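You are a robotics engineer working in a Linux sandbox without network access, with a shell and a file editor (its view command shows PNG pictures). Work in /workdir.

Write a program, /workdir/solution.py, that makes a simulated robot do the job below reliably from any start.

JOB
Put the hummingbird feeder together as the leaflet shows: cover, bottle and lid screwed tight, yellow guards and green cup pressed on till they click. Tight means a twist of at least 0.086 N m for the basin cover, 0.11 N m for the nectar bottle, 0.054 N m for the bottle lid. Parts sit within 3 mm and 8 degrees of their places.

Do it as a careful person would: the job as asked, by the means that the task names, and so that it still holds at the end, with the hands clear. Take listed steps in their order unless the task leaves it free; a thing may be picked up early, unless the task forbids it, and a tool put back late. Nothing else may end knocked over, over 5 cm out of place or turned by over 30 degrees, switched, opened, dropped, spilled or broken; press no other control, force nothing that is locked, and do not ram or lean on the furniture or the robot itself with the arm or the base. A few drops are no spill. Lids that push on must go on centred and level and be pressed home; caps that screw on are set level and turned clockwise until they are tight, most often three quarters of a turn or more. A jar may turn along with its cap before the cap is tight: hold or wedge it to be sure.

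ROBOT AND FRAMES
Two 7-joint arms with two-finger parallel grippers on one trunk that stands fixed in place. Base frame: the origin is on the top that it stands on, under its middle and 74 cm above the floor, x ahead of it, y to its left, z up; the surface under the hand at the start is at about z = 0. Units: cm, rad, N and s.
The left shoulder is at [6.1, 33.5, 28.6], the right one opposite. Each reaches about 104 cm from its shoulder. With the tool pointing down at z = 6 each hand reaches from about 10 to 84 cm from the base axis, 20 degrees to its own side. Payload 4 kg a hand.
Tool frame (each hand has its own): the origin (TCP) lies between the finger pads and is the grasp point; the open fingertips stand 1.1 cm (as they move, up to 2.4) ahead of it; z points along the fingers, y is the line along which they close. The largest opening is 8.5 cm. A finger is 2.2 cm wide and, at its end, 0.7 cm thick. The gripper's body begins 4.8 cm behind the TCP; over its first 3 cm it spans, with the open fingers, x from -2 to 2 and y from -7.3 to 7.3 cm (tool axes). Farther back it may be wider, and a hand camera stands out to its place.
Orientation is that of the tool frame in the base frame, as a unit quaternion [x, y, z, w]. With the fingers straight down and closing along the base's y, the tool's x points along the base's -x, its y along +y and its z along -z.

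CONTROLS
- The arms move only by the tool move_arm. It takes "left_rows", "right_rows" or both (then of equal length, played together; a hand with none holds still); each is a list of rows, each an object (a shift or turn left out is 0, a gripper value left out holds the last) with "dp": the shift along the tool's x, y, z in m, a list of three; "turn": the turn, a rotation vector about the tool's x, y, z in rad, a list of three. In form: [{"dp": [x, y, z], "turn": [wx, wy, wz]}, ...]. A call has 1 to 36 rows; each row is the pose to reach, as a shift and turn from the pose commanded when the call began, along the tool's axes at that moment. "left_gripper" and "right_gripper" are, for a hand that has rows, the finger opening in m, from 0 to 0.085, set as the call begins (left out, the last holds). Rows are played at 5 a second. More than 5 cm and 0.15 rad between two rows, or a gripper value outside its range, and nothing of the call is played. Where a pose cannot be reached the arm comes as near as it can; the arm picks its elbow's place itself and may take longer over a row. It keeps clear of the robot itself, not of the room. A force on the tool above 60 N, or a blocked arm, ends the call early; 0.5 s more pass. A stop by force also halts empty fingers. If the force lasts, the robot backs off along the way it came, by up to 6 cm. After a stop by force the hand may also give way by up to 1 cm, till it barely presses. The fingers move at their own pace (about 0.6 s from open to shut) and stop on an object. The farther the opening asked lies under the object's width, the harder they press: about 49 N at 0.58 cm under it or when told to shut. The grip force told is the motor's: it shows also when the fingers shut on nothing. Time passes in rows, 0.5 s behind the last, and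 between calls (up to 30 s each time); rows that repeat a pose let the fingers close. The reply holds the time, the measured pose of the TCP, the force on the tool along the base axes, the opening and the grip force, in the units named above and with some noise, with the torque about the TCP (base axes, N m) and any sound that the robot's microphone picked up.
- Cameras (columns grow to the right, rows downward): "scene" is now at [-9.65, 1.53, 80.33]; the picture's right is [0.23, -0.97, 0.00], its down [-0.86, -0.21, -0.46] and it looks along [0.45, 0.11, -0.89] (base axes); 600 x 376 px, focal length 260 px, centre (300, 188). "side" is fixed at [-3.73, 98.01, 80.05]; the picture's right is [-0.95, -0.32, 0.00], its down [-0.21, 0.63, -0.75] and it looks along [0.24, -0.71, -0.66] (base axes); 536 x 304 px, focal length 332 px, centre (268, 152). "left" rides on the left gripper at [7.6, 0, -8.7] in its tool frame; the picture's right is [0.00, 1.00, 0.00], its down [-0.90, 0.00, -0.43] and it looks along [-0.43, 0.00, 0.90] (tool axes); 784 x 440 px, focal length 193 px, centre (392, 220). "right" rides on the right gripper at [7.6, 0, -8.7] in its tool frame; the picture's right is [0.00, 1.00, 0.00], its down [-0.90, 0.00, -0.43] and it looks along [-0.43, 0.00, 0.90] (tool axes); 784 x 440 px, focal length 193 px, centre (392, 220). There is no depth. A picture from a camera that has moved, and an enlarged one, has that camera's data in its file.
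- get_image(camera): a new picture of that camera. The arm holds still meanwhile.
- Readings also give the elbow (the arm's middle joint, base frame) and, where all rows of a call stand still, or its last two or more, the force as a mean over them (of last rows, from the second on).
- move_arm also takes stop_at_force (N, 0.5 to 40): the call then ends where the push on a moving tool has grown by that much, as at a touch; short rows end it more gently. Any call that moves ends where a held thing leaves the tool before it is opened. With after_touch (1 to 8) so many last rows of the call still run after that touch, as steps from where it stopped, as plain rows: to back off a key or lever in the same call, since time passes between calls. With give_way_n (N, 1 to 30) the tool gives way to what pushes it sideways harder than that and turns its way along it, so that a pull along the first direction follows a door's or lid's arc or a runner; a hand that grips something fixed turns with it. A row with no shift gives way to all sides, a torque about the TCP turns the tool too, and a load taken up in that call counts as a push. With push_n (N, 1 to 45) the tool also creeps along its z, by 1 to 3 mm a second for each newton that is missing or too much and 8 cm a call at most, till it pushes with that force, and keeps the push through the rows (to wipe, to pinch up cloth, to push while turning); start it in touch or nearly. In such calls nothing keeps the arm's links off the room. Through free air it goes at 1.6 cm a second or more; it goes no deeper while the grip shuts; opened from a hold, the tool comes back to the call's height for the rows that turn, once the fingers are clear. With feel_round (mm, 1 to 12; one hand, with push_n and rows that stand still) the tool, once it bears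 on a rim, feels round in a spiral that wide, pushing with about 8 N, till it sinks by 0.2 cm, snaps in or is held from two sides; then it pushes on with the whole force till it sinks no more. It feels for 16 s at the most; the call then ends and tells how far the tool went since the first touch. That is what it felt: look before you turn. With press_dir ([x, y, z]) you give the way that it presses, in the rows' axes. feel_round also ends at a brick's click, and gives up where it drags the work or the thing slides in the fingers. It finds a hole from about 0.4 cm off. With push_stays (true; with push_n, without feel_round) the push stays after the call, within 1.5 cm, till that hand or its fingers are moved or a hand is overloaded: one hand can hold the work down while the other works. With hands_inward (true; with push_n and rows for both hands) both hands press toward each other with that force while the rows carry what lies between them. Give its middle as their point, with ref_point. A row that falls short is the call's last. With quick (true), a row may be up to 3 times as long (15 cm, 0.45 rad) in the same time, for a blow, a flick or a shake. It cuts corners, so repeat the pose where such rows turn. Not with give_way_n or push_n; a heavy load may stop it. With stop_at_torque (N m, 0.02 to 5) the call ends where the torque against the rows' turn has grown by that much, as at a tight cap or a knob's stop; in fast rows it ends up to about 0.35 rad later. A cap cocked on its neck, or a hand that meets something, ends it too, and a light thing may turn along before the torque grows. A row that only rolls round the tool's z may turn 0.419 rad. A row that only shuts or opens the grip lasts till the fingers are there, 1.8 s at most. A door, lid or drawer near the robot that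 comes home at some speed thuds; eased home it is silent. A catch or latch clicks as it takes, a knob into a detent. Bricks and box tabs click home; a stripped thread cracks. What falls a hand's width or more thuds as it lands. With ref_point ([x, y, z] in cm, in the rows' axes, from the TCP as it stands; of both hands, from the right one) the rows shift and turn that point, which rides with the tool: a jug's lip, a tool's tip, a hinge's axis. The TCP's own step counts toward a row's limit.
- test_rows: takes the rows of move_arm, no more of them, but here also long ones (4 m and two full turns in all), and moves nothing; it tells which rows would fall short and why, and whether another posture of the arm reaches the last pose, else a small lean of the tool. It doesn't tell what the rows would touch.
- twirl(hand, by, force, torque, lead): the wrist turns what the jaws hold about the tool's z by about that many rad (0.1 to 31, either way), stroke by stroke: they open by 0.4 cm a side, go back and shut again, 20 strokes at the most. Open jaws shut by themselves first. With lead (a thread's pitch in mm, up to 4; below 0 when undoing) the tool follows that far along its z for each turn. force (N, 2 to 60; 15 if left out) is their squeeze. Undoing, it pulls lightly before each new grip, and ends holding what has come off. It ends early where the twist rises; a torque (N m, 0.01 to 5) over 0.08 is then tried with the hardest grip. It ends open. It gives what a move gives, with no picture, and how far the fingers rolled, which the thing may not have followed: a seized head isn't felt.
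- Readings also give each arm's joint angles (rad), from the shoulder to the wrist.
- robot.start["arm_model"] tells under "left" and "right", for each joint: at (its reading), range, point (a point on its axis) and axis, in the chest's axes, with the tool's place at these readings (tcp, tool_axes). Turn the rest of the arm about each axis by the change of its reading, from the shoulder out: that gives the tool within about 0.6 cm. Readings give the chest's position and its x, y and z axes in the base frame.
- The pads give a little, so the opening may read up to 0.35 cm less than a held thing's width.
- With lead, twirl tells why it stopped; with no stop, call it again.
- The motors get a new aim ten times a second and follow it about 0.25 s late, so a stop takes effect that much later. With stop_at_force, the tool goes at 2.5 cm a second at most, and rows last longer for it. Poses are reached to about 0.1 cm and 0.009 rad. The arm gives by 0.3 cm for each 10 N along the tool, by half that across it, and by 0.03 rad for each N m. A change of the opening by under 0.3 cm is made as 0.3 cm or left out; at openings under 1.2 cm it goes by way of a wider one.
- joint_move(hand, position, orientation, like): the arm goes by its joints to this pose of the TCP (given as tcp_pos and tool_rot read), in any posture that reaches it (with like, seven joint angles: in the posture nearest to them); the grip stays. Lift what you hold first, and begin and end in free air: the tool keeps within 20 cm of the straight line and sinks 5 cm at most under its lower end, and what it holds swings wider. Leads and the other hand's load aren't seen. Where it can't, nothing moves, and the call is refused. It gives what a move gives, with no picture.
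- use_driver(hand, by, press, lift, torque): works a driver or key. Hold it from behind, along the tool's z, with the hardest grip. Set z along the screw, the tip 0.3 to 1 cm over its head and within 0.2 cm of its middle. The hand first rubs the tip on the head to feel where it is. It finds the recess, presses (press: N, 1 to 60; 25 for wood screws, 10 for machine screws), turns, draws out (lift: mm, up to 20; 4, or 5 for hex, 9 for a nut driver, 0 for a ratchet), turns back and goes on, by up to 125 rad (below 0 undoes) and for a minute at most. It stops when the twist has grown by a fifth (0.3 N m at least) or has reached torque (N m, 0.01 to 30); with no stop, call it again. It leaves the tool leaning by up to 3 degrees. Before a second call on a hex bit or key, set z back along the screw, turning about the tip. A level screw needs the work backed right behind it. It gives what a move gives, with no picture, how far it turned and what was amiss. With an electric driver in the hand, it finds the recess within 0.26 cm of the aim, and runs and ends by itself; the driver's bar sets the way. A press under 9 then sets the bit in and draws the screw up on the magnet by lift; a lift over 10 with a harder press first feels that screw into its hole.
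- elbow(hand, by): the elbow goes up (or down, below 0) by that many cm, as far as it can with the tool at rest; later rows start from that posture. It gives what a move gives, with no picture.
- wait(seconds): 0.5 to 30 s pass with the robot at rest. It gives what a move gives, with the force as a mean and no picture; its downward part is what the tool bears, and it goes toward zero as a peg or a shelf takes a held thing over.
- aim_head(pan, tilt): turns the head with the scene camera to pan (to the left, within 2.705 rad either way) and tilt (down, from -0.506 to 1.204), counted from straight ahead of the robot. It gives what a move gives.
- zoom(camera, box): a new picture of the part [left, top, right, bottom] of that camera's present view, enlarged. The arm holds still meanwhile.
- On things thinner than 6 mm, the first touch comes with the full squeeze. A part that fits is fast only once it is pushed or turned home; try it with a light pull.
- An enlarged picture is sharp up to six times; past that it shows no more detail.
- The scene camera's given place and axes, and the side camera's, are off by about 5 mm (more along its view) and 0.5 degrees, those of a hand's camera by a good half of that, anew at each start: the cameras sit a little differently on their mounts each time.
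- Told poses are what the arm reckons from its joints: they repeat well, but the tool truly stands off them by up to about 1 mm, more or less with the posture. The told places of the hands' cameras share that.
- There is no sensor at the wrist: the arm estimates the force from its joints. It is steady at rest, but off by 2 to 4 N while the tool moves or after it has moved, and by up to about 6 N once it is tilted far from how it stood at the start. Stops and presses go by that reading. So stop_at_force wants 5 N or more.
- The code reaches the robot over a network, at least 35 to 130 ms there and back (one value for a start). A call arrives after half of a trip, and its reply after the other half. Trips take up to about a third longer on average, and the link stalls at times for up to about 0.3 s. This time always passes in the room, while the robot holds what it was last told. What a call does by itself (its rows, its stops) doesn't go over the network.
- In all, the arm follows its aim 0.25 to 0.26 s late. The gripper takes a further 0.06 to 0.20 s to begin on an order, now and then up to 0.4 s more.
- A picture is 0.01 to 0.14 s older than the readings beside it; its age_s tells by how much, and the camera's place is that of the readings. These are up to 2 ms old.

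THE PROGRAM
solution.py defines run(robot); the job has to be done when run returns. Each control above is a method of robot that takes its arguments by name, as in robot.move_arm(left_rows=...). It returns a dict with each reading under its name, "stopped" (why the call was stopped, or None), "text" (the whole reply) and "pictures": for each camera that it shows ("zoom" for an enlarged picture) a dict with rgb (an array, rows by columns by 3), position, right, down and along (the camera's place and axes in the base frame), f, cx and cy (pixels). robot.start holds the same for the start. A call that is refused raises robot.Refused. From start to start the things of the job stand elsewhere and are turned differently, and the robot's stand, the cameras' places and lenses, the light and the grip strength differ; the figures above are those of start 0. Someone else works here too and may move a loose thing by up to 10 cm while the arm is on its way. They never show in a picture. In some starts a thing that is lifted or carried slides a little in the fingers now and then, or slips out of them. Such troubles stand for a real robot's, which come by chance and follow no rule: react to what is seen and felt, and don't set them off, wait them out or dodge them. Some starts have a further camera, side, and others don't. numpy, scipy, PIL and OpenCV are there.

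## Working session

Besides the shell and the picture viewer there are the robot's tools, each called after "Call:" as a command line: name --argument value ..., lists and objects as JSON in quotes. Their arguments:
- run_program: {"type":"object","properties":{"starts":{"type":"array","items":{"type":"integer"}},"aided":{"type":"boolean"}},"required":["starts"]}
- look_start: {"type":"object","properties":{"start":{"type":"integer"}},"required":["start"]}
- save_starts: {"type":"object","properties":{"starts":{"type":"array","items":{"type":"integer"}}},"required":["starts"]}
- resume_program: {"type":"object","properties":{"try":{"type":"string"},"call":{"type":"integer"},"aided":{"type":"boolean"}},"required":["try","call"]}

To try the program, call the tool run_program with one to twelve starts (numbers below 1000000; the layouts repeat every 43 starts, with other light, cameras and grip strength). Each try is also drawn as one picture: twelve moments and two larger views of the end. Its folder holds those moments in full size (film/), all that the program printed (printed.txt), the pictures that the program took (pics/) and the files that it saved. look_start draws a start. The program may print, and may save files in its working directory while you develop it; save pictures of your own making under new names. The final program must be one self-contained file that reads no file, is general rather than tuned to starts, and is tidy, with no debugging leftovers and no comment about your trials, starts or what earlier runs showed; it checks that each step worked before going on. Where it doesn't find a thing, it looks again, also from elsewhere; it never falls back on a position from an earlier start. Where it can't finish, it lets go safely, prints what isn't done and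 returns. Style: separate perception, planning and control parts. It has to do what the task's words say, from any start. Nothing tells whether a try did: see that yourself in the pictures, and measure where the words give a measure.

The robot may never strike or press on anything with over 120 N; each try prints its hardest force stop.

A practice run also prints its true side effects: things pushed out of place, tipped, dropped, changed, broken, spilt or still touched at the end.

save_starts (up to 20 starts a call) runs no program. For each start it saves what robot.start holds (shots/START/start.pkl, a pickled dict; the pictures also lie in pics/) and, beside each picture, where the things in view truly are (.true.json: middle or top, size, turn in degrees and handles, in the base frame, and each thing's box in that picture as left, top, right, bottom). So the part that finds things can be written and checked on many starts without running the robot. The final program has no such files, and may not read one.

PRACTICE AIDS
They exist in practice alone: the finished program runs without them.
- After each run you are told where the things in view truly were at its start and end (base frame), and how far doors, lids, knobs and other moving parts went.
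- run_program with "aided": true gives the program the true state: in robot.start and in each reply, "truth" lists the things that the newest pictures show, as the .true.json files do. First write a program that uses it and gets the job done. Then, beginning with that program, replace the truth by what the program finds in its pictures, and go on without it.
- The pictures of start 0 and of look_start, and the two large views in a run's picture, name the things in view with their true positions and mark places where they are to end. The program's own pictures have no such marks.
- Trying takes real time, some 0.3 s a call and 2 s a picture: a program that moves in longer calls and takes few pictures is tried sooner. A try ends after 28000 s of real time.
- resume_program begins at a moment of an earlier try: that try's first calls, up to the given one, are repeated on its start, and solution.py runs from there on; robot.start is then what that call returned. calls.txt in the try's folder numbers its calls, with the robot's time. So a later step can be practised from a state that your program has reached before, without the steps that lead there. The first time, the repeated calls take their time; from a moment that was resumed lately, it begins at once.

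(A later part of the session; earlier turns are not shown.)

```bash
cd /workdir && cat src/35_scene.py src/40_kin.py
```

```text
# ======================================================================================
# Perception: what lies where on the table
# ======================================================================================

GOOD_SCORE, SURE_SCORE = 0.62, 0.75


class Scene:
    """The things found so far. Those in mounted make up the feeder, basin first."""

    def __init__(self, shoulders):
        self.shoulders = shoulders
        self.things, self.mounted = [], []
        self.held = None
        self.leaflet = None
        self.area = None

    def loose(self, kind):
        return [t for t in self.things if t.kind is kind and t not in self.mounted and t is not self.held]

    def fitted(self, kind):
        return [t for t in self.mounted if t.kind is kind]

    def missing(self):
        return [kind for kind in KINDS if sum(t.kind is kind for t in self.things) < kind.count]

    def obstacles(self):
        return [t for t in self.things if t is not self.held]

    def outline_area(self, *places):
        """Takes the hull of all that stands on the table as the area known to be table and free of walls."""
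        points = [np.zeros(3), *self.shoulders, *places] + [apply(t.pose, t.kind.surface) for t in self.things]
        if self.leaflet is not None:
            points.append(apply(self.leaflet, LEAFLET_FOOT))
        self.area = ConvexHull(np.vstack(points)[:, :2]).equations

    def outside(self, points):
        """How far points lie outside the known area, seen from above."""
        if self.area is None:
            return np.zeros(points.shape[:-1])
        return (points[..., :2] @ self.area[:, :2].T + self.area[:, 2]).max(axis=-1)

    def leaflet_distance(self, points):
        if self.leaflet is None:
            return np.full(points.shape[:-1], np.inf)
        x, y, z = np.moveaxis(apply(inverse(self.leaflet), points), -1, 0)
        slope = unit(LEAFLET_RISE)
        profile = np.max([z * slope[0] - x * slope[2], z - LEAFLET_RISE[2], x - LEAFLET_DEPTH], axis=0)
        beside = np.abs(y) - LEAFLET_HALF_WIDTH
        return np.hypot(np.maximum(profile, 0), np.maximum(beside, 0)) + np.minimum(np.maximum(profile, beside), 0)

    def hide_leaflet(self, view):
        if self.leaflet is not None:
            view.hide([np.vstack([LEAFLET_FACE, LEAFLET_FOOT])], self.leaflet, 0.015)

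    def update(self, view, middle, radius):
        """Refits the loose things within a circle, and seeks those that are missing or have been
        moved. Returns the things that the view bears out."""
        view = view.without(self.mounted + [self.held] * bool(self.held), 0.015)
        borne_out, doubted = [], []
        for thing in [t for kind in KINDS for t in self.loose(kind) if norm((t.middle - middle)[:2]) < radius]:
            again = fit_resting(view, thing.kind, thing.pose, 0.6)
            if again.score > SURE_SCORE:
                thing.pose = again.pose
                borne_out.append(thing)
            elif view.outline(thing.kind.layers[0][1], thing.pose)[2] > 0.4:
                doubted.append(thing)
        return borne_out + self.seek(view, middle, radius + 8, doubted)

    def seek(self, view, middle, radius, doubted):
        """Seeks missing things, and doubted ones anew, within a circle. Returns those that it finds."""
        finds = []
        for kind in KINDS:
            if kind not in self.missing() and all(t.kind is not kind for t in doubted):
                continue
            for found in detect(view, kind, middle, radius, lambda spots: self.vacant(kind, spots, doubted)):
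                former = min((t for t in doubted if t.kind is kind), default=None,
                             key=lambda t: norm(t.middle - found.middle))
                near = former and norm(former.middle - found.middle) < 3
                if found.score < (GOOD_SCORE if near else SURE_SCORE):
                    continue
                if not self.vacant(kind, found.middle[None], doubted)[0]:
                    continue
                if near or former and kind not in self.missing():
                    doubted.remove(former)
                    former.move_to(found.pose)
                    finds.append(former)
                elif kind in self.missing():
                    self.things.append(found)
                    finds.append(found)
        return finds

    def vacant(self, kind, spots, doubted):
        """Whether a part of the kind could lie at the spots, for all that is known of the rest."""
        free = (self.outside(spots) < 15) & (self.leaflet_distance(spots) > 0)
        for other in self.obstacles():
            if other not in doubted and {kind, other.kind} != {SEAL, BLOCK}:
                free &= other.floor_distance(spots) > 0
        if kind is SEAL:
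            blocks = [norm((spots - block.place)[:, :2]) < 2.5 for block in self.loose(BLOCK)]
            free &= np.any(blocks, axis=0) == (spots[:, 2] > 1)
        return free

    def ports(self):
        """The places of the four ports, on the table's level."""
        cover = self.fitted(COVER)[0]
        return [(cover.place + PORT_RADIUS * heading(yaw_of(cover.pose) + i * np.pi / 2)) * (1, 1, 0)
                for i in range(4)]

    def seats(self, kind):
        """The places on the feeder, on the table's level, that still lack a part of the kind."""
        places = self.ports() if kind.count > 1 else [self.mounted[0].place * (1, 1, 0)]
        return [p for p in places if all(norm((t.place - p)[:2]) > 1 for t in self.fitted(kind))]

    def feeder(self):
        """The parts put together so far, as one thing."""
        basin = self.mounted[0]
        if not self.fitted(COVER):
            return Thing(BASIN, basin.pose)
        pose = standing(basin.place, yaw_of(self.fitted(COVER)[0].pose), basin.place[2])
        rim, neck, ports = ([piece + COVER.seat * UP for piece in pieces] for _, pieces in COVER.layers)
        layers = [("red", rim + [FLANGE])] + ([] if self.fitted(BOTTLE) else [("dark", neck)])
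        covered = {kind: [any(norm((t.place - place)[:2]) < 1 for t in self.fitted(kind)) for place in self.ports()]
                   for kind in (FLOWER, GUARD)}
        pegs = [np.maximum(port, (-np.inf, -np.inf, GUARD.seat * flower))
                for port, flower, guard in zip(ports, covered[FLOWER], covered[GUARD]) if not guard]
        guards = repeated(GUARD.pieces[0] + (PORT_RADIUS, 0, GUARD.seat), 4)
        guards = [piece for piece, there in zip(guards, covered[GUARD]) if there]
        layers += [layer for layer in (("shade", pegs), ("yellow", guards)) if layer[1]]
        period = np.pi / 2 if len(self.fitted(FLOWER)) % 4 == len(guards) % 4 == 0 else 2 * np.pi
        return Thing(Kind("feeder", layers, COVER.solids, (3.2, (1.5, 5.5), (10, 11)), period=period), pose)

    def track_feeder(self, view, turned=False):
        """Refits the feeder, or seeks it if it has been moved or turned. Tells whether it was found."""
        feeder = self.feeder()
        found = None if turned else fit_resting(view, feeder.kind, feeder.pose, 0.5)
        if turned or found.score < GOOD_SCORE:
            others = [fit_any_turn(view, feeder.kind, feeder.place, 0, 0)]
            if others[0].score < GOOD_SCORE:
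                others += detect(view, feeder.kind, feeder.place, 14, lambda spots: self.outside(spots) < 15)
            found = max(others, key=lambda thing: thing.score)
        if found.score < GOOD_SCORE - 0.15:
            return False
        before = feeder.pose
        feeder.move_to(found.pose)
        self.carry_feeder(feeder.pose @ inverse(before))
        return True

    def carry_feeder(self, motion):
        for thing in self.mounted:
            thing.pose = motion @ thing.pose

    def track_ring(self, view):
        """Refits the perch ring round the basin. Tells by how much it has turned, or None if it doesn't show."""
        ring = self.fitted(RING)[0]
        others = [t for t in self.mounted if t.kind not in (BASIN, RING, FLOWER, GUARD)]
        view = view.without(others + [Thing(BASIN, self.mounted[0].pose)], 0.004)
        found = fit_any_turn(view, RING, ring.place, 0, RING.seat)
        if found.score < 0.3:
            return None
        before = yaw_of(ring.pose)
        ring.move_to(found.pose)
        return wrap(yaw_of(ring.pose) - before)


# ======================================================================================
# Planning: arm kinematics
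# ======================================================================================

LINK_RADIUS = 5.0


def spin(axis, angles):
    """Rotation matrices about one axis for a vector of angles."""
    k = np.cross(np.eye(3), axis)
    return np.eye(3) + np.sin(angles)[:, None, None] * k + (1 - np.cos(angles))[:, None, None] * (k @ k)


class Kinematics:
    """Forward and inverse kinematics of one arm, for many postures at once."""

    def __init__(self, model, chest):
        self.limits = np.array(model["range"])
        self.axes, self.points = np.zeros((7, 3)), np.zeros((7, 3))
        undo = chest
        for i, reading in enumerate(model["at"]):
            self.axes[i] = unit(undo[:3, :3] @ model["axis"][i])
            self.points[i] = apply(undo, np.array([model["point"][i]]))[0]
            undo = shift(*self.points[i]) @ turn(*(-reading * self.axes[i])) @ shift(*-self.points[i]) @ undo
        tool = shift(*model["tcp"])
        tool[:3, :3] = Rotation.from_matrix(np.transpose(model["tool_axes"])).as_matrix()
        self.tool = undo @ tool
        self.signs = np.sign(self.axes.sum(axis=1))
        self.shoulder = np.append(self.points[0, :2], self.points[1, 2])
        self.upper, self.fore, self.hand = np.diff([*self.points[[1, 3, 5], 2], self.tool[2, 3]])

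    def forward(self, q):
        """Tool poses, and the points and axes of the joints, for postures q (n x 7)."""
        q = np.atleast_2d(q)
        rot, move = np.tile(np.eye(3), (len(q), 1, 1)), np.zeros((len(q), 3))
        points, axes = [], []
        for i in range(7):
            points.append(rot @ self.points[i] + move)
            axes.append(rot @ self.axes[i])
            rot = rot @ spin(self.axes[i], q[:, i])
            move = points[-1] - rot @ self.points[i]
        carried = np.tile(np.eye(4), (len(q), 1, 1))
        carried[:, :3, :3], carried[:, :3, 3] = rot, move
        return carried @ self.tool, np.stack(points, 1), np.stack(axes, 1)

    def seed(self, poses, swivel):
        """Closed-form postures of an arm without link offsets; swivel is the third joint."""
        y, z = np.eye(3)[1:]
        wrist = poses[:, :3, 3] - self.hand * poses[:, :3, 2] - self.shoulder
        cosine = (norm(wrist) ** 2 - self.upper ** 2 - self.fore ** 2) / (2 * self.upper * self.fore)
        q4 = np.arccos(np.clip(cosine, -0.95, 0.985))
        q3 = np.broadcast_to(swivel, q4.shape)
        out = self.fore * np.sin(q4)
        side = np.clip(out * np.sin(q3) / np.maximum(norm(wrist[:, :2]), 1e-6), -1, 1)
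        q1 = azimuth(wrist) - np.arcsin(side)
        q2 = (np.arctan2(norm(wrist[:, :2]) * np.sqrt(1 - side ** 2), wrist[:, 2])
              - np.arctan2(out * np.cos(q3), self.upper + self.fore * np.cos(q4)))
        forearm = spin(z, q1) @ spin(y, q2) @ spin(z, q3) @ spin(y, q4)
        rest = np.swapaxes(forearm, 1, 2) @ poses[:, :3, :3] @ self.tool[:3, :3].T
        q5 = azimuth(rest[:, :, 2])
        bend = np.where(np.abs(q5) > 0.6 * np.pi, -1, 1)
        q5 = np.where(bend < 0, wrap(q5 + np.pi), q5)
        q6 = bend * np.arccos(np.clip(rest[:, 2, 2], -1, 1))
        q7 = azimuth((np.swapaxes(spin(z, q5) @ spin(y, q6), 1, 2) @ rest)[:, :, 0])
        return wrap(np.stack([q1, q2, q3, q4, q5, q6, q7], 1) * self.signs)

    def refine(self, q, poses, rounds=5):
        """Postures near q that reach the poses with the third joint kept, and whether they do."""
        q = np.array(q, float)
        for left in range(rounds, -1, -1):
            tools, points, axes = self.forward(q)
            slew = rotation_vector(poses[:, :3, :3] @ np.swapaxes(tools[:, :3, :3], 1, 2))
            error = np.hstack([poses[:, :3, 3] - tools[:, :3, 3], 30 * slew])
            if not left:
                return q, norm(error) < 0.15
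            jac = np.concatenate([np.cross(axes, tools[:, None, :3, 3] - points), 30 * axes], 2)
            jac[:, 2] = 0
            step = jac @ np.linalg.solve(np.swapaxes(jac, 1, 2) @ jac + 0.3 * np.eye(6), error[..., None])
            q += np.clip(step[..., 0], -0.3, 0.3)

    def capsules(self, q):
        """(End, end, radius) of the arm's base, upper arm, forearm, wrist and hand."""
        tool, joints, _ = self.forward(q)
        palm = tool[0, :3, 3] - 8 * tool[0, :3, 2]
        chain = [self.shoulder * (1, 1, 0), self.shoulder, joints[0, 3], joints[0, 5], palm]
        return [(a, b, LINK_RADIUS) for a, b in zip(chain, chain[1:])] + [(palm, palm, 10.0)]

    def roll_room(self, q, way):
        """How far the last joint can roll the tool about its z, forward (1) or back (-1)."""
        way = way * self.signs[6] * np.sign(self.tool[2, 2])
        return self.limits[6, 1] - 0.2 - way * np.asarray(q)[..., 6]

    def slack(self, q):
        """How far the postures are from the nearest joint limit."""
        return np.minimum(q - self.limits[:, 0], self.limits[:, 1] - q).min(axis=-1)
```

```bash
cd /workdir && cat src/45_planner.py
```

```text
# ======================================================================================
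# Planning: grasps, places and routes
# ======================================================================================

# The trunk as capsules: foot, plate, pole and head.
TRUNK = [((0, 0, 0), (0, 0, 2), 5.0), ((-9, 0, 9.5), (4.5, 0, 9.5), 3.6), ((0, 0, 11), (-10, 0, 78), 1.8),
         ((-10, 0, 80), (-10, 0, 81), 8.0)]
# Joint angles, signs aside, with which an arm stands folded above its base, and its turn inward.
PARK = np.array([0.0, 0.05, 0.0, 0.4, 0.0, 1.95, 0.0])
PARK_TURN = {"left": 0.0, "right": 0.75}
SWIVELS = (0.0, -0.6, 0.6)
LEANS = np.radians([0, 15, -15, 30, -30, 45, -45, 55, -55, 65, -65])


@dataclass
class Move:
    """A way to take a thing. The grasp is the tool's pose in the thing's frame; goal is the
    pose in which to set it down, or None if it can go straight onto the feeder."""
    hand: str
    grasp: np.ndarray
    cost: float
    goal: np.ndarray = None


@dataclass
class Fitting:
    """How a part goes onto the feeder; heights are those of its underside.

    rim: where it first meets the feeder. landing: how low it gets once it has found its way.
    aside: how far it is held back so that the camera sees past it.
    feel: how widely it may feel round for its way, in mm. thread: the turn that screws it home.
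    """
    rim: float
    landing: float
    aside: float
    feel: float = 0.0
    thread: float = 0.0
    clicks: bool = False


FITTINGS = {
    RING: Fitting(3.4, 1.6, 11.0),
    COVER: Fitting(3.4, 2.97, 9.0, feel=3, thread=2 * np.pi),
    FLOWER: Fitting(5.4, 3.8, 2.2, feel=4),
    GUARD: Fitting(5.4, 4.7, 1.5, feel=2, clicks=True),
    SEAL: Fitting(5.5, 3.8, 4.0),
    BOTTLE: Fitting(5.5, 5.0, 12.0, feel=2, thread=4 * np.pi),
    LID: Fitting(16.7, 16.1, 6.0, thread=2 * np.pi),
    MOAT: Fitting(18.2, 17.3, 6.0, clicks=True),
}
LOOK_GAP = 1.5


def over_seat(seat, grasp, yaw):
    """The upright tool pose that has the held thing's origin at the seat."""
    tool = pointing_down(seat, yaw)
    return tool @ shift(*-inverse(grasp)[:3, 3])


def opening_for(kind):
    """The opening with which the fingers pass over a part."""
    return 4.9 if kind is SEAL else kind.grip[2] + float(np.clip(0.3 * kind.grip[2], 0.85, 1.4))


def grasp_pose(point, floor, width, yaw, lean):
    """The tool pose whose pads hold the point and stay above the floor."""
    height, sine, cosine = point[2] - floor, abs(np.sin(lean)), np.cos(lean)
    aside = min(PAD_HALF_WIDTH, (height + 0.4 * sine) / (sine + cosine)) if lean else PAD_HALF_WIDTH
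    depth = min((height - (aside - 0.2) * sine) / cosine, 1.9)
    pose = pointing_down(point, yaw, lean)
    return pose @ shift(x=-np.sign(lean) * (PAD_HALF_WIDTH - aside), z=depth - tip_reach(width))


def grasps(thing, scene):
    """All ways to hold a thing, as tool poses."""
    kind = thing.kind
    radius, height, width, floor = kind.grip
    if not thing.upright:
        stations = (9.7, 8.2, 6.3) if kind is BOTTLE else (min(height, kind.height / 2),)
        yaws = azimuth(thing.pose[:3, 2]) + np.array([0, np.pi])
        holds = [(thing.place + s * thing.pose[:3, 2], yaw) for s in stations for yaw in yaws]
        floor = 0.15
    else:
        yaws = np.arange(24) * np.pi / 12
        if kind is FLOWER:
            yaws = yaws[::4]
        elif kind is RING:
            yaws = yaws[np.abs(wrap(yaws, np.pi / 2)) > 0.4]
        yaws = yaws + yaw_of(thing.pose)
        if kind is SEAL and thing.place[2] > 1 and scene.loose(BLOCK):
            yaws = yaw_of(scene.loose(BLOCK)[0].pose) + np.array([-0.5, 0.5]) * np.pi
        holds = [(thing.place + height * UP + radius * heading(yaw + side * np.pi / 2), yaw)
                 for yaw in yaws for side in ((-1, 1) if radius else (1,))]
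        floor = max(thing.place[2] + floor, 0.1)
    return np.array([grasp_pose(point, floor, width, yaw, lean) for point, yaw in holds for lean in LEANS])


def lean_of(tools):
    return np.arccos(np.clip(-tools[..., 2, 2], -1, 1))


def backed_off(tools, rise):
    """Tool poses raised along the way by which they are approached."""
    way = UP - tools[..., :3, 2]
    raised = tools.copy()
    raised[..., :3, 3] += rise * way / way[..., 2:]
    return raised


def hover_height(thing):
    """How far above its grasp the hand waits for a last look at a thing."""
    return 6.0 if thing.upright else 7.0


class Planner:
    """Chooses among poses by reach and by room. It reads the arms' postures but moves nothing."""

    def __init__(self, scene, arms):
        self.scene, self.arms = scene, arms
        self.parked = {hand: arms[hand].kinematics.capsules(self.park_posture(hand)) for hand in HANDS}

    def park_posture(self, hand):
        return self.arms[hand].kinematics.signs * (PARK + np.eye(7)[0] * PARK_TURN[hand])

    def gaps(self, hand, q, opening, load=None, target=None):
        """For each posture, the least room around the arm and how far it leaves the known area.

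        load: points of what the hand holds, in the tool frame.
        target: the thing that it takes or sets down, so that fingers and load may be on the table.
        """
        kinematics = self.arms[hand].kinematics
        tools, joints, _ = kinematics.forward(q)
        front = finger_spheres(opening)
        if load is not None:
            front = np.vstack([front, np.pad(load, ((0, 0), (0, 1)))])
        local = np.vstack([front, hand_spheres(opening)])
        along = np.linspace(0, 1, 6)[:, None]
        links = [joints[:, None, a] * (1 - along) + joints[:, None, b] * along for a, b in ((1, 3), (3, 5))]
        centres = np.concatenate([apply(tools, local[:, :3]), links[0][:, 2:], links[1][:, 1:]], axis=1)
        radii = np.append(local[:, 3], np.full(9, LINK_RADIUS))
        is_front = np.arange(len(radii)) < len(front)

        room = self.scene.leaflet_distance(centres) - 1.5
        for a, b, radius in TRUNK + self.parked[HANDS[hand == "left"]]:
            room = np.minimum(room, segment_distance(centres, np.array(a), np.array(b)) - radius - 0.8)
        base = segment_distance(centres[:, :len(local)], kinematics.shoulder * (1, 1, 0), kinematics.shoulder + 8 * UP)
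        room[:, :len(local)] = np.minimum(room[:, :len(local)], base - LINK_RADIUS - 0.8)
        on_table = is_front & (centres[..., 2] - radii > -0.15) & (target is not None)
        room = np.minimum(room, np.where(on_table, np.inf, centres[..., 2]))
        for thing in self.scene.obstacles():
            near = norm(centres - thing.middle) - radii < thing.kind.radius + thing.kind.height / 2 + 4
            near &= ~(is_front & (thing is target or target is not None and {thing.kind, target.kind} == {SEAL, BLOCK}))
            room[near] = np.minimum(room[near], thing.distance(centres[near]))
        return (room - radii).min(axis=1), (self.scene.outside(centres) + radii).max(axis=1)

    def assess(self, hand, stages, opening, load=None, target=None, least=0.15):
        """Postures and costs for candidates that each pass through several tool poses.

        stages: stacks of poses, one for each stage; the postures are those of the first.
        """
        kinematics = self.arms[hand].kinematics
        postures, costs = np.zeros((len(stages[0]), 7)), np.full(len(stages[0]), np.inf)
        for swivel in SWIVELS:
            wrist = stages[0][:, :3, 3] - kinematics.hand * stages[0][:, :3, 2] - kinematics.shoulder
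            chosen = np.flatnonzero((costs > 3 * abs(swivel)) & (np.abs(norm(wrist) - 48) < 27))
            if not len(chosen):
                continue
            q, first, cost = kinematics.seed(stages[0][chosen], swivel), None, np.zeros(len(chosen))
            for poses in stages:
                q, reached = kinematics.refine(q, poses[chosen])
                room, outside = self.gaps(hand, q, opening, load, target)
                slack = kinematics.slack(q)
                strain = (0.8 * np.maximum(2.5 - room, 0) + 0.4 * np.maximum(outside - 5, 0)
                          + 5 * np.maximum(0.3 - slack, 0) + 4 * np.maximum(0.35 - np.abs(q[:, 5]), 0))
                cost = np.maximum(cost, np.where(reached & (slack > 0.07) & (room > least), strain, np.inf))
                first = q if first is None else first
            better = cost + 3 * abs(swivel) < costs[chosen]
            postures[chosen[better]], costs[chosen[better]] = first[better], cost[better] + 3 * abs(swivel)
        return postures, costs

    def effort(self, hand, postures):
        """A small cost for how far the joints have to go."""
        return 0.35 * np.abs(postures - self.arms[hand].joints).max(axis=-1)

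    def takes(self, thing, hands, upright_tool=False):
        """The feasible ways to take a thing, best first."""
        tools = grasps(thing, self.scene)
        if upright_tool:
            tools = tools[lean_of(tools) < 0.01]
        moves = []
        for hand in hands:
            stages = [backed_off(tools, share * hover_height(thing)) for share in (1, 0.4, 0)]
            postures, costs = self.assess(hand, stages, opening_for(thing.kind), target=thing)
            costs += self.effort(hand, postures) + 1.5 * lean_of(tools)
            moves += [Move(hand, inverse(thing.pose) @ tools[i], costs[i]) for i in np.flatnonzero(np.isfinite(costs))]
        return sorted(moves, key=lambda move: move.cost)

    def floor_room(self, spots, ignored):
        """The distance from spots on the table to the nearest thing, and to the nearest fixture."""
        things = [t.floor_distance(spots) for t in self.scene.obstacles() if t not in ignored]
        fixtures = [norm((spots - s)[:, :2]) - LINK_RADIUS for s in self.scene.shoulders]
        fixtures += [norm(spots) - 7.5, self.scene.leaflet_distance(spots)]
        return np.min(things, axis=0), np.min(fixtures, axis=0)

    def spots(self, inset):
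        cells = np.arange(-100, 100, 2.0)
        spots = np.stack([*np.meshgrid(cells, cells), np.zeros((len(cells),) * 2)], -1).reshape(-1, 3)
        return spots[self.scene.outside(spots) < -inset]

    def reach(self, hand, spots):
        return norm((spots - self.arms[hand].kinematics.shoulder)[..., :2])

    def sites(self, basin):
        """Places at which to build the feeder, best first."""
        spots = np.vstack([basin.place * (1, 1, 0), self.spots(5)])
        moved = np.arange(len(spots)) > 0
        room, fixed_room = self.floor_room(spots, [basin] + self.scene.loose(RING))
        works = {hand: np.abs(self.reach(hand, spots) - 46.5) < 16.5 for hand in HANDS}
        cost = 1.5 * moved + 0.8 * np.maximum(12 - room, 0) + 0.4 * np.maximum(15 - fixed_room, 0)
        cost += 0.01 * norm(spots - basin.place)
        for thing in self.scene.things:
            if thing.kind not in (BASIN, BLOCK, BOTTLE, MOAT):
                handy = np.any([works[hand] & (abs(self.reach(hand, thing.place) - 48) < 22 + thing.kind.grip[0])
                                for hand in HANDS], axis=0)
                cost += (3.0 if thing.kind is SEAL else 1.0) * ~handy
        fits = (room > 9.3) & (fixed_room > 11.5) & (works["left"] | works["right"])
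        fits &= ~moved | (self.floor_room(spots, [basin])[0] > 8)
        return spots[fits][np.argsort(cost[fits])]

    @property
    def site_hands(self):
        """The hands that can work on the feeder."""
        if not self.scene.mounted:
            return HANDS
        off = {hand: abs(self.reach(hand, self.scene.mounted[0].place) - 46.5) for hand in HANDS}
        return [hand for hand in HANDS if off[hand] <= max(18, min(off.values()))]

    def clear_basin(self, basin):
        """A move that brings the basin to a better site, or None."""
        takes = self.takes(basin, HANDS, upright_tool=True)
        for site in self.sites(basin)[:25]:
            if norm((site - basin.place)[:2]) < 1:
                break
            moves = [move for hand in HANDS for take in [take for take in takes if take.hand == hand][:2]
                     for move in self.set_downs(basin, take, np.eye(4), site[None])]
            if moves:
                return min(moves, key=lambda move: move.cost)
        return None

    def set_downs(self, thing, move, attitude, spots=None, most=300):
        """Moves that set a thing down in an attitude, turned any way, at handy spots; best first."""
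        kind, kinematics = thing.kind, self.arms[move.hand].kinematics
        lying = tilt_of(attitude) > 0.3
        spot_costs = 0.0
        if spots is None:
            extent = np.hypot(kind.radius, kind.height / 2) if lying else kind.radius
            spots = self.spots(extent)
            room = np.minimum(*self.floor_room(spots, [thing])) - extent
            if lying:
                handy = np.min([np.abs(self.reach(hand, spots) - 48) for hand in HANDS], axis=0) - 8
            else:
                handy = np.min([np.abs(self.reach(hand, spots) - 47) for hand in self.site_hands], axis=0) - 17
            spot_costs = 0.6 * np.maximum(6 - room, 0) + np.maximum(handy, 0) + 0.02 * norm(spots - thing.middle)
            spots, spot_costs = spots[room > 1.2], spot_costs[room > 1.2]
        centred = shift(*-(attitude[:3, 2] * kind.height / 2 + attitude[:3, 3]) * (1, 1, 0)) @ attitude
        goals = np.array([turn(z=yaw) @ centred for yaw in np.arange(12) * np.pi / 6])[None].repeat(len(spots), 0)
        goals[..., :3, 3] += spots[:, None]
        costs = (np.zeros((12, len(spots))) + spot_costs).T.ravel()
        goals = goals.reshape(-1, 4, 4)
        tools = goals @ move.grasp
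        wrist = tools[:, :3, 3] - kinematics.hand * tools[:, :3, 2]
        usable = (self.reach(move.hand, wrist) > 24) & (norm(wrist - kinematics.shoulder) < 70)
        usable = np.flatnonzero(usable & (self.scene.outside(wrist) < 8))
        chosen = usable[np.argsort(costs[usable], kind="stable")[:2 * most]]
        chosen = chosen[::max(1, len(chosen) // most)]
        if not len(chosen):
            return []
        stages = [backed_off(tools[chosen], rise) for rise in (5, 0)]
        _, strain = self.assess(move.hand, stages, opening_for(kind), target=thing)
        total = move.cost + strain + costs[chosen] + 1.5 * lean_of(tools[chosen])
        return [Move(move.hand, move.grasp, total[i], goals[chosen[i]])
                for i in np.argsort(total) if np.isfinite(total[i])]

    def shifts(self, thing, stand_up):
        """Moves that stand a thing up, or that set it down elsewhere as it lies; best first."""
        takes = self.takes(thing, HANDS)
        attitude = np.eye(4) if stand_up or thing.upright else thing.pose
        if stand_up:
            takes = sorted((move for move in takes if lean_of(move.grasp) < np.radians(76)),
                           key=lambda move: move.cost + 3 * lean_of(move.grasp) - 0.4 * move.grasp[2, 3])
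        moves = []
        for hand in HANDS:
            for move in [move for move in takes if move.hand == hand][:3]:
                moves += self.set_downs(thing, move, attitude)[:1 if stand_up else 4]
        return sorted(moves, key=lambda move: move.cost + stand_up * (2 * lean_of(move.grasp) - 0.4 * move.grasp[2, 3]))

    def next_move(self, thing, depth=3):
        """The first move of the shortest chain that ends with the thing upright under an upright
        tool of a hand that works at the site, or None."""
        for steps in range(depth):
            move = self.chain(thing, steps)
            if move:
                return move
        return None

    def chain(self, thing, steps):
        if not steps:
            return next(iter(self.takes(thing, self.site_hands, upright_tool=True)), None) if thing.upright else None
        now = thing.pose
        for move in self.shifts(thing, stand_up=not thing.upright and steps == 1)[:6]:
            thing.pose = move.goal
            leads_on = self.chain(thing, steps - 1)
            thing.pose = now
            if leads_on:
                return move
        return None

    def posture_for(self, hand, pose, opening, load=None):
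        """The best posture for a tool pose, or None."""
        postures, costs = self.assess(hand, [pose[None]], opening, load, least=-0.3)
        return postures[0] if np.isfinite(costs[0]) else None

    def viewpoint(self, place):
        """The hand and the tool's pose from which a camera best looks down on a place."""
        poses = np.array([pointing_down(place + rise * UP, yaw) @ shift(x=-6) for rise in (10, 18, 28)
                          for yaw in np.arange(12) * np.pi / 6])
        best = []
        for hand in HANDS:
            postures, costs = self.assess(hand, [poses], FULL_OPENING)
            costs += self.effort(hand, postures) + 0.1 * poses[:, 2, 3]
            best.append((costs.min(), hand, poses[np.argmin(costs)]))
        return min(best, key=lambda choice: choice[0])[1:]

    def delivery(self, hand, thing, grasp, seats, fitting, opening):
        """The tool's pose with the thing over one of the seats, at the table's level, or None."""
        kind, kinematics = thing.kind, self.arms[hand].kinematics
        middle = self.scene.mounted[0].place
        tools, extra = [], []
        for seat in seats:
            yaws = np.arange(24) * np.pi / 12
            if kind.count > 1:
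                yaws = azimuth(middle - seat) + np.array([0, -0.3, 0.3, np.pi, np.pi - 0.3, np.pi + 0.3])
            elif kind is SEAL:
                yaws = azimuth(self.scene.ports()[0] - middle) + (np.arange(4) + 0.5) * np.pi / 2
            tools += [over_seat(seat, grasp, yaw) for yaw in yaws]
            extra += [0.6 * (1 - heading(yaw) @ unit((middle - seat) * (1, 1, 0))) * (kind.count > 1) for yaw in yaws]
        tools = np.array(tools)
        above = shift(z=fitting.rim + LOOK_GAP) @ tools
        stages = [above @ shift(x=-fitting.aside), above]
        postures, costs = self.assess(hand, stages, opening, apply(inverse(grasp), kind.surface))
        seated, reached = kinematics.refine(postures, shift(z=kind.seat) @ tools)
        costs += np.where(reached & (kinematics.slack(seated) > 0.07), 0, np.inf) + extra + self.effort(hand, postures)
        if fitting.thread:
            costs += 1.5 * np.maximum(4.5 - kinematics.roll_room(seated, 1), 0)
        return tools[np.argmin(costs)] if np.isfinite(costs.min()) else None

    def route(self, hand, goal, opening, load=None):
        """Postures by which an arm gets from where it is to the goal posture, or None."""
        kinematics, start = self.arms[hand].kinematics, self.arms[hand].joints
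        ends = np.array([start, goal])
        room, outside = self.gaps(hand, ends, opening, load)
        tools = kinematics.forward(ends)[0]
        inward = unit((kinematics.shoulder - tools[:, :3, 3]) * (1, 1, 0))
        options = [[]]
        for rise, back in ((3, 0), (7, 0), (13, 0), (22, 0), (7, 10), (15, 10), (25, 15), (35, 10)):
            raised = tools.copy()
            raised[:, :3, 3] += rise * UP + back * inward
            vias, reached = kinematics.refine(ends, raised, rounds=8)
            vias = list(vias[reached & (kinematics.slack(vias) > 0.03)])
            options += [[via] for via in vias] + [vias] * (len(vias) == 2)
        park = self.park_posture(hand)
        options += [vias[:1] + [np.append(start[0], park[1:]), np.append(goal[0], park[1:])] + vias[1:]
                    for vias in options if len(vias) == 2]
        best, best_cost = None, np.inf
        for number, vias in enumerate(options):
            if 0.15 * number > best_cost:
                break
            corners = [start, *vias, goal]
            path = np.vstack([np.linspace(a, b, 3 + int(np.abs(b - a).max() / 0.04))
                              for a, b in zip(corners, corners[1:])])
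            path_room, path_outside = self.gaps(hand, path, opening, load)
            from_ends = np.abs(path[:, None] - ends).max(axis=2)
            needed = np.minimum(2.0, (room - 0.25 + 4 * from_ends).min(axis=1))
            cost = 0.15 * number + max(path_outside.max() - max(outside.max(), 6), 0)
            if np.all(path_room > needed) and cost < best_cost:
                best, best_cost = corners[1:], cost
        return best
```

```bash
cd /workdir && cat src/50_control.py src/55_handler.py
```

```text
# ======================================================================================
# Control: the link to the robot, the arms and the cameras
# ======================================================================================

class Trouble(Exception):
    """A step did not work out."""


class Link:
    """Calls the robot, and keeps its latest readings and a count of the clicks that it heard."""

    def __init__(self, robot):
        self.robot, self.readings = robot, dict(robot.start)
        self.clicks = 0

    def call(self, control, **arguments):
        try:
            reply = getattr(self.robot, control)(**arguments)
        except self.robot.Refused as refusal:
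            raise Trouble(f"{control} was refused: {refusal}") from refusal
        self.readings.update(reply)
        self.clicks += any(line.startswith("heard") and ("snap" in line or "click" in line)
                           for line in reply["text"].splitlines())
        return reply


class Arm:
    """The motions of one arm."""

    def __init__(self, link, hand):
        self.link, self.hand = link, hand
        self.kinematics = Kinematics(link.readings["arm_model"][hand], shift(*link.readings["chest position"]))

    def reading(self, name):
        return np.array(self.link.readings[f"{self.hand}_{name}"], float)

    @property
    def pose(self):
        pose = shift(*self.reading("tcp_pos"))
        pose[:3, :3] = Rotation.from_quat(self.reading("tool_rot")).as_matrix()
        return pose

    @property
    def joints(self):
        return self.reading("joint angles")

    @property
    def opening(self):
        return float(self.reading("grip_width"))

    def step_to(self, pose):
        """The shift and the turn from the tool to a pose, along the tool's axes."""
        way = inverse(self.pose) @ pose
        return np.append(way[:3, 3], rotation_vector(way))

    def play(self, steps, opening=None, **options):
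        """Plays rows of (shift, turn) and tells whether they were stopped."""
        options[f"{self.hand}_rows"] = [{"dp": (step[:3] / 100).tolist(), "turn": step[3:].tolist()} for step in steps]
        if opening is not None:
            options[f"{self.hand}_gripper"] = float(np.clip(opening, 0, FULL_OPENING)) / 100
        return bool(self.link.call("move_arm", **options)["stopped"])

    def stay(self, rows, **options):
        return self.play(np.zeros((rows, 6)), **options)

    def glide(self, pose, pace=2.5, **options):
        """Goes straight to a pose, by about pace a row."""
        step = self.step_to(pose)
        rows = min(36, 1 + int(max(norm(step[:3]) / pace, norm(step[3:]) / 0.13)))
        return self.play(np.outer(np.arange(1, rows + 1) / rows, step), **options)

    def feel_to(self, pose, pace=0.4, force=8.0):
        """Goes straight toward a pose until it touches something, and tells how far it fell short.
        The force reading is coarse, so a touch counts only if it repeats."""
        short = np.inf
        for _ in range(4):
            stopped = self.glide(pose, pace, stop_at_force=force)
            before, short = short, norm(self.step_to(pose)[:3])
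            if not stopped or before - short < 0.15:
                break
        return short

    def settle(self, pose, lead, tolerance=0.035):
        """Brings the point at lead ahead of the TCP finely into place. The joints stick a little,
        so each correction comes with a dwindling wobble."""
        self.glide(pose, 1.0)
        for attempt in range(8):
            step = self.step_to(pose)
            if norm((step[:3] + np.cross(step[3:], lead * UP))[:2]) < tolerance:
                return
            self.play([step / 2 + np.append(0.06 * (4 - i) * heading(2.1 * i + attempt), np.zeros(3)) for i in range(5)])

    def roll(self, angle, pace, pause=0, **options):
        rows = 1 + int(abs(angle) / pace)
        angles = np.append(np.zeros(pause), np.arange(1, rows + 1) / rows * angle)
        return self.play(np.outer(angles, np.eye(6)[5]), **options)

    def swing(self, posture, pose=None):
        """Goes by the joints to a posture, or to a pose near it; in halves if the robot finds no way."""
        target = self.kinematics.forward(posture)[0][0] if pose is None else pose
        try:
            self.link.call("joint_move", hand=self.hand, position=target[:3, 3].tolist(), like=posture.tolist(),
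                           orientation=Rotation.from_matrix(target[:3, :3]).as_quat().tolist())
        except Trouble:
            if np.abs(posture - self.joints).max() < 0.4:
                raise
            self.swing((self.joints + posture) / 2)
            self.swing(posture, pose)

    def grip(self, opening):
        if abs(opening - self.opening) > 0.3:
            self.stay(2 + int(abs(opening - self.opening) / 1.5), opening=opening)

    def ease_off(self):
        self.stay(3, push_n=3)


class Eyes:
    """Takes pictures, and makes views of them in which the robot and the leaflet are in the way."""

    def __init__(self, link, arms, scene):
        self.link, self.arms, self.scene = link, arms, scene
        pictures = link.readings["pictures"]
        self.sizes = {camera: np.array(picture["rgb"].shape[1::-1]) for camera, picture in pictures.items()}
        self.lenses = {hand: View(pictures[hand]).moved(inverse(arms[hand].pose)) for hand in HANDS}
        self.offsets = {}

    def zoom(self, camera, low, high):
        frame = [int(value) for value in (*low, *high)]
        return self.link.call("zoom", camera=camera, box=frame)["pictures"]["zoom"]

    def zoom_on(self, hand, points):
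        """A picture from a hand that frames some points, given in the tool frame."""
        size, pixels = self.sizes[hand], self.lenses[hand].project(points)
        low = np.clip(pixels.min(axis=0), 0, size - 60)
        return self.zoom(hand, low, np.clip(pixels.max(axis=0), low + 60, size))

    def calibrate(self, hand):
        """Learns from its view of the fingers how the hand's camera really sits."""
        arm = self.arms[hand]
        if hand in self.offsets:
            return
        opening = arm.opening
        arm.grip(FULL_OPENING)
        picture = self.zoom_on(hand, np.vstack(pad_linings(FULL_OPENING + 1.5)) * (2, 1, 1))
        offset = fit_pads(View(picture), arm.pose, arm.opening)
        if offset is not None:
            self.offsets[hand] = offset
        arm.grip(opening)

    def view_of(self, camera, picture):
        view, robot = View(picture), list(TRUNK[:3])
        for hand, arm in self.arms.items():
            robot += arm.kinematics.capsules(arm.joints)[:1 if hand == camera else None]
            if hand == camera:
                view.moved(arm.pose @ inverse(self.offsets.get(hand, np.eye(4))) @ inverse(arm.pose))
                view.hide(gripper_pieces(arm.opening), arm.pose, 0.003 if hand in self.offsets else 0.03)
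        view.hide([capsule_piece(*capsule) for capsule in robot])
        self.scene.hide_leaflet(view)
        return view

    def look(self, hand, middle, radius, height=3.0):
        """A close view of an upright cylinder of space."""
        space = lathe((radius, 0), (radius, height), at=middle, sides=12)
        return self.view_of(hand, self.zoom_on(hand, apply(inverse(self.arms[hand].pose), space)))

    def panorama(self, camera):
        """All that a camera sees, at twice its usual sharpness."""
        half = self.sizes[camera] // 2
        tiles = [[self.zoom(camera, half * (x, y), half * (x + 1, y + 1)) for x in (0, 1)] for y in (0, 1)]
        rgb = np.vstack([np.hstack([tile["rgb"] for tile in row]) for row in tiles])
        return self.view_of(camera, {**tiles[0][0], "rgb": rgb})


# ======================================================================================
# Control: finding, taking, carrying and setting down
# ======================================================================================

TABLE_REACH = 112.0
HEAD_AIMS = ((0.25, 1.1), (0.75, 0.95), (-0.3, 0.95))


class Handler:
    """Moves things about, one hand at a time; the other arm stays parked."""

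    def __init__(self, link):
        self.link = link
        self.arms = {hand: Arm(link, hand) for hand in HANDS}
        self.scene = Scene([arm.kinematics.shoulder for arm in self.arms.values()])
        self.eyes = Eyes(link, self.arms, self.scene)
        self.planner = Planner(self.scene, self.arms)
        self.arm = self.arms[HANDS[0]]
        self.grasp, self.width = None, None

    @property
    def load(self):
        return apply(inverse(self.grasp), self.scene.held.kind.surface) if self.scene.held else None

    def follow(self, arm, posture, pose=None):
        route = self.planner.route(arm.hand, posture, arm.opening, self.load)
        if route is None:
            raise Trouble(f"the {arm.hand} arm has no clear way")
        for via in route[:-1]:
            arm.swing(via)
        arm.swing(posture, pose)

    def park(self, *hands):
        for hand in hands:
            posture = self.planner.park_posture(hand)
            if np.abs(self.arms[hand].joints - posture).max() > 0.15:
                self.follow(self.arms[hand], posture)

    def use(self, hand):
        self.park(*[other for other in HANDS if other != hand])
        self.arm = self.arms[hand]

    def travel(self, pose):
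        arm = self.arm
        step = arm.step_to(pose)
        if norm(step[:3]) < 2.5 and norm(step[3:]) < 0.3:
            arm.glide(pose)
        else:
            posture = self.planner.posture_for(arm.hand, pose, arm.opening, self.load)
            if posture is None:
                raise Trouble(f"the {arm.hand} arm has no room at its goal")
            self.follow(arm, posture, pose)
        self.check_hold()
        if norm(arm.step_to(pose)[:3]) > 1:
            raise Trouble(f"the {arm.hand} arm was held up")

    def outlooks(self):
        """Views of the table from one place after another."""
        self.park(*HANDS)
        for number, (pan, tilt) in enumerate(HEAD_AIMS):
            self.link.call("aim_head", pan=pan, tilt=tilt)
            yield self.eyes.panorama("scene")
            if not number:
                yield from (self.eyes.panorama(camera) for camera in self.eyes.sizes if camera != "scene")
        for hand in HANDS:
            for bearing in np.radians([-70, -35, 0, 35, 70]):
                place = self.arms[hand].kinematics.shoulder * (1, 1, 0) + 36 * heading(bearing) + 32 * UP
                pose = pointing_down(place, bearing)
                if self.scene.outside(place) < 0 and self.planner.posture_for(hand, pose, FULL_OPENING) is not None:
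                    self.use(hand)
                    self.travel(pose)
                    yield self.eyes.panorama(hand)

    def search(self):
        """Looks for the leaflet and for the parts whose places aren't known."""
        scene = self.scene
        for view in self.outlooks():
            if scene.leaflet is None:
                scene.leaflet = find_leaflet(view, TABLE_REACH)
                scene.hide_leaflet(view)
            scene.seek(view.without(scene.mounted, 0.015), np.zeros(3), TABLE_REACH, [])
            if not scene.mounted:
                scene.outline_area()
            if scene.leaflet is not None and not scene.missing():
                break

    def confirm(self, thing):
        """Looks at a thing from where the hand is, and around it if it has gone."""
        for radius in (thing.kind.radius + thing.kind.height / 2 + 6, 25):
            view = self.eyes.look(self.arm.hand, thing.middle * (1, 1, 0), radius)
            if thing in self.scene.update(view, thing.middle, radius):
                return
        self.scene.things.remove(thing)
        raise Trouble(f"the {thing.kind.name} is not where it was")

    def visit(self, thing):
        """Takes a close look at a thing."""
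        hand, pose = self.planner.viewpoint(thing.middle)
        self.use(hand)
        self.travel(pose)
        self.eyes.calibrate(hand)
        self.confirm(thing)

    def take(self, thing, choose):
        """Takes a thing by the move that choose plans, and returns that move."""
        seen = False
        for _ in range(7):
            move = choose()
            if move is None:
                return None
            self.use(move.hand)
            hover = backed_off(thing.pose @ move.grasp, hover_height(thing))
            step = self.arm.step_to(hover)
            if seen and norm(step[:3]) < 2.2 and norm(step[3:]) < 0.3:
                self.close_on(thing, move.grasp)
                return move
            self.arm.grip(opening_for(thing.kind))
            self.travel(hover)
            self.eyes.calibrate(move.hand)
            self.confirm(thing)
            seen = True
        raise Trouble(f"the {thing.kind.name} doesn't stay in place")

    def close_on(self, thing, grasp):
        arm, kind, tool = self.arm, thing.kind, thing.pose @ grasp
        hover = backed_off(tool, hover_height(thing))
        arm.glide(hover)
        arm.feel_to(backed_off(tool, 1.6), 0.5, 12)
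        if arm.feel_to(tool, 0.4, 10) > 0.35:
            arm.glide(hover)
            raise Trouble(f"the fingers met something on the way to the {kind.name}")
        self.squeeze(kind)
        if abs(arm.opening - kind.grip[2]) > 0.35:
            arm.grip(opening_for(kind))
            arm.glide(hover)
            raise Trouble(f"the fingers missed the {kind.name}")
        across = 0.0 if kind.grip[0] else (inverse(arm.pose) @ thing.pose @ shift(z=kind.grip[1]))[1, 3]
        self.grasp = inverse(thing.pose) @ arm.pose @ shift(y=across)
        self.scene.held, self.width = thing, arm.opening
        arm.glide(hover, 1.2)
        self.check_hold()

    def squeeze(self, kind):
        """Shuts the fingers as hard as they go, or just enough on the soft seal."""
        self.arm.stay(6, opening=kind.grip[2] - (0.0 if kind is SEAL else 0.9))

    def check_hold(self):
        thing = self.scene.held
        if thing:
            thing.pose = self.arm.pose @ inverse(self.grasp)
            if self.arm.opening < self.width - 0.35:
                self.lose()

    def lose(self):
        thing, self.scene.held = self.scene.held, None
        self.scene.things.remove(thing)
        self.arm.grip(opening_for(thing.kind))
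        self.scene.update(self.eyes.look(self.arm.hand, thing.middle * (1, 1, 0), 25), thing.middle, 25)
        raise Trouble(f"the {thing.kind.name} slipped out of the fingers")

    def check_grasp(self, view):
        """Refits the held thing between the fingers; tells whether it shows there."""
        thing, tool = self.scene.held, self.arm.pose
        found = fit_held(view, thing.kind, tool, self.grasp, self.arm.opening)
        if found.score > GOOD_SCORE:
            thing.pose, self.grasp = found.pose, inverse(found.pose) @ tool
        return found.score > GOOD_SCORE

    def let_go(self, rise):
        """Opens the fingers and draws them off the held thing."""
        thing, self.scene.held = self.scene.held, None
        thing.pose = self.arm.pose @ inverse(self.grasp)
        self.arm.grip(4.5 if thing.kind is SEAL else opening_for(thing.kind))
        self.arm.glide(backed_off(self.arm.pose, rise), 1.2)

    def set_down(self, goal):
        """Sets the held thing down on the table in the goal pose."""
        arm, thing = self.arm, self.scene.held
        self.travel(backed_off(goal @ self.grasp, 5))
        view = self.eyes.look(arm.hand, goal[:3, 3], thing.kind.radius + 9, thing.kind.height + 5)
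        self.check_grasp(view)
        self.scene.update(view, goal[:3, 3], 14)
        tool = goal @ self.grasp
        arm.glide(shift(z=4) @ tool)
        if arm.feel_to(shift(z=-0.2) @ tool) > 1.2:
            arm.glide(shift(z=5) @ tool)
            raise Trouble(f"something is in the way of the {thing.kind.name}")
        self.let_go(hover_height(thing) + 1)
        thing.pose = goal
        self.confirm(thing)

    def put_away(self):
        """Sets down what the hand still holds, at a free spot."""
        thing = self.scene.held
        attitude = np.eye(4) if thing.upright else shift(z=thing.kind.rests[0][1] - thing.place[2]) @ thing.pose
        moves = self.planner.set_downs(thing, Move(self.arm.hand, self.grasp, 0.0), attitude)
        if not moves:
            raise Trouble(f"there is no room to put the {thing.kind.name} down")
        self.set_down(moves[0].goal)

    def fetch(self, thing):
        """Gets a thing upright into a hand that works on the feeder."""
        for _ in range(6):
            move = self.take(thing, lambda: self.planner.next_move(thing))
            if move is None:
                break
            if move.goal is None:
                return
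            self.set_down(move.goal)
        raise Trouble(f"the {thing.kind.name} can't be brought to the feeder")
```

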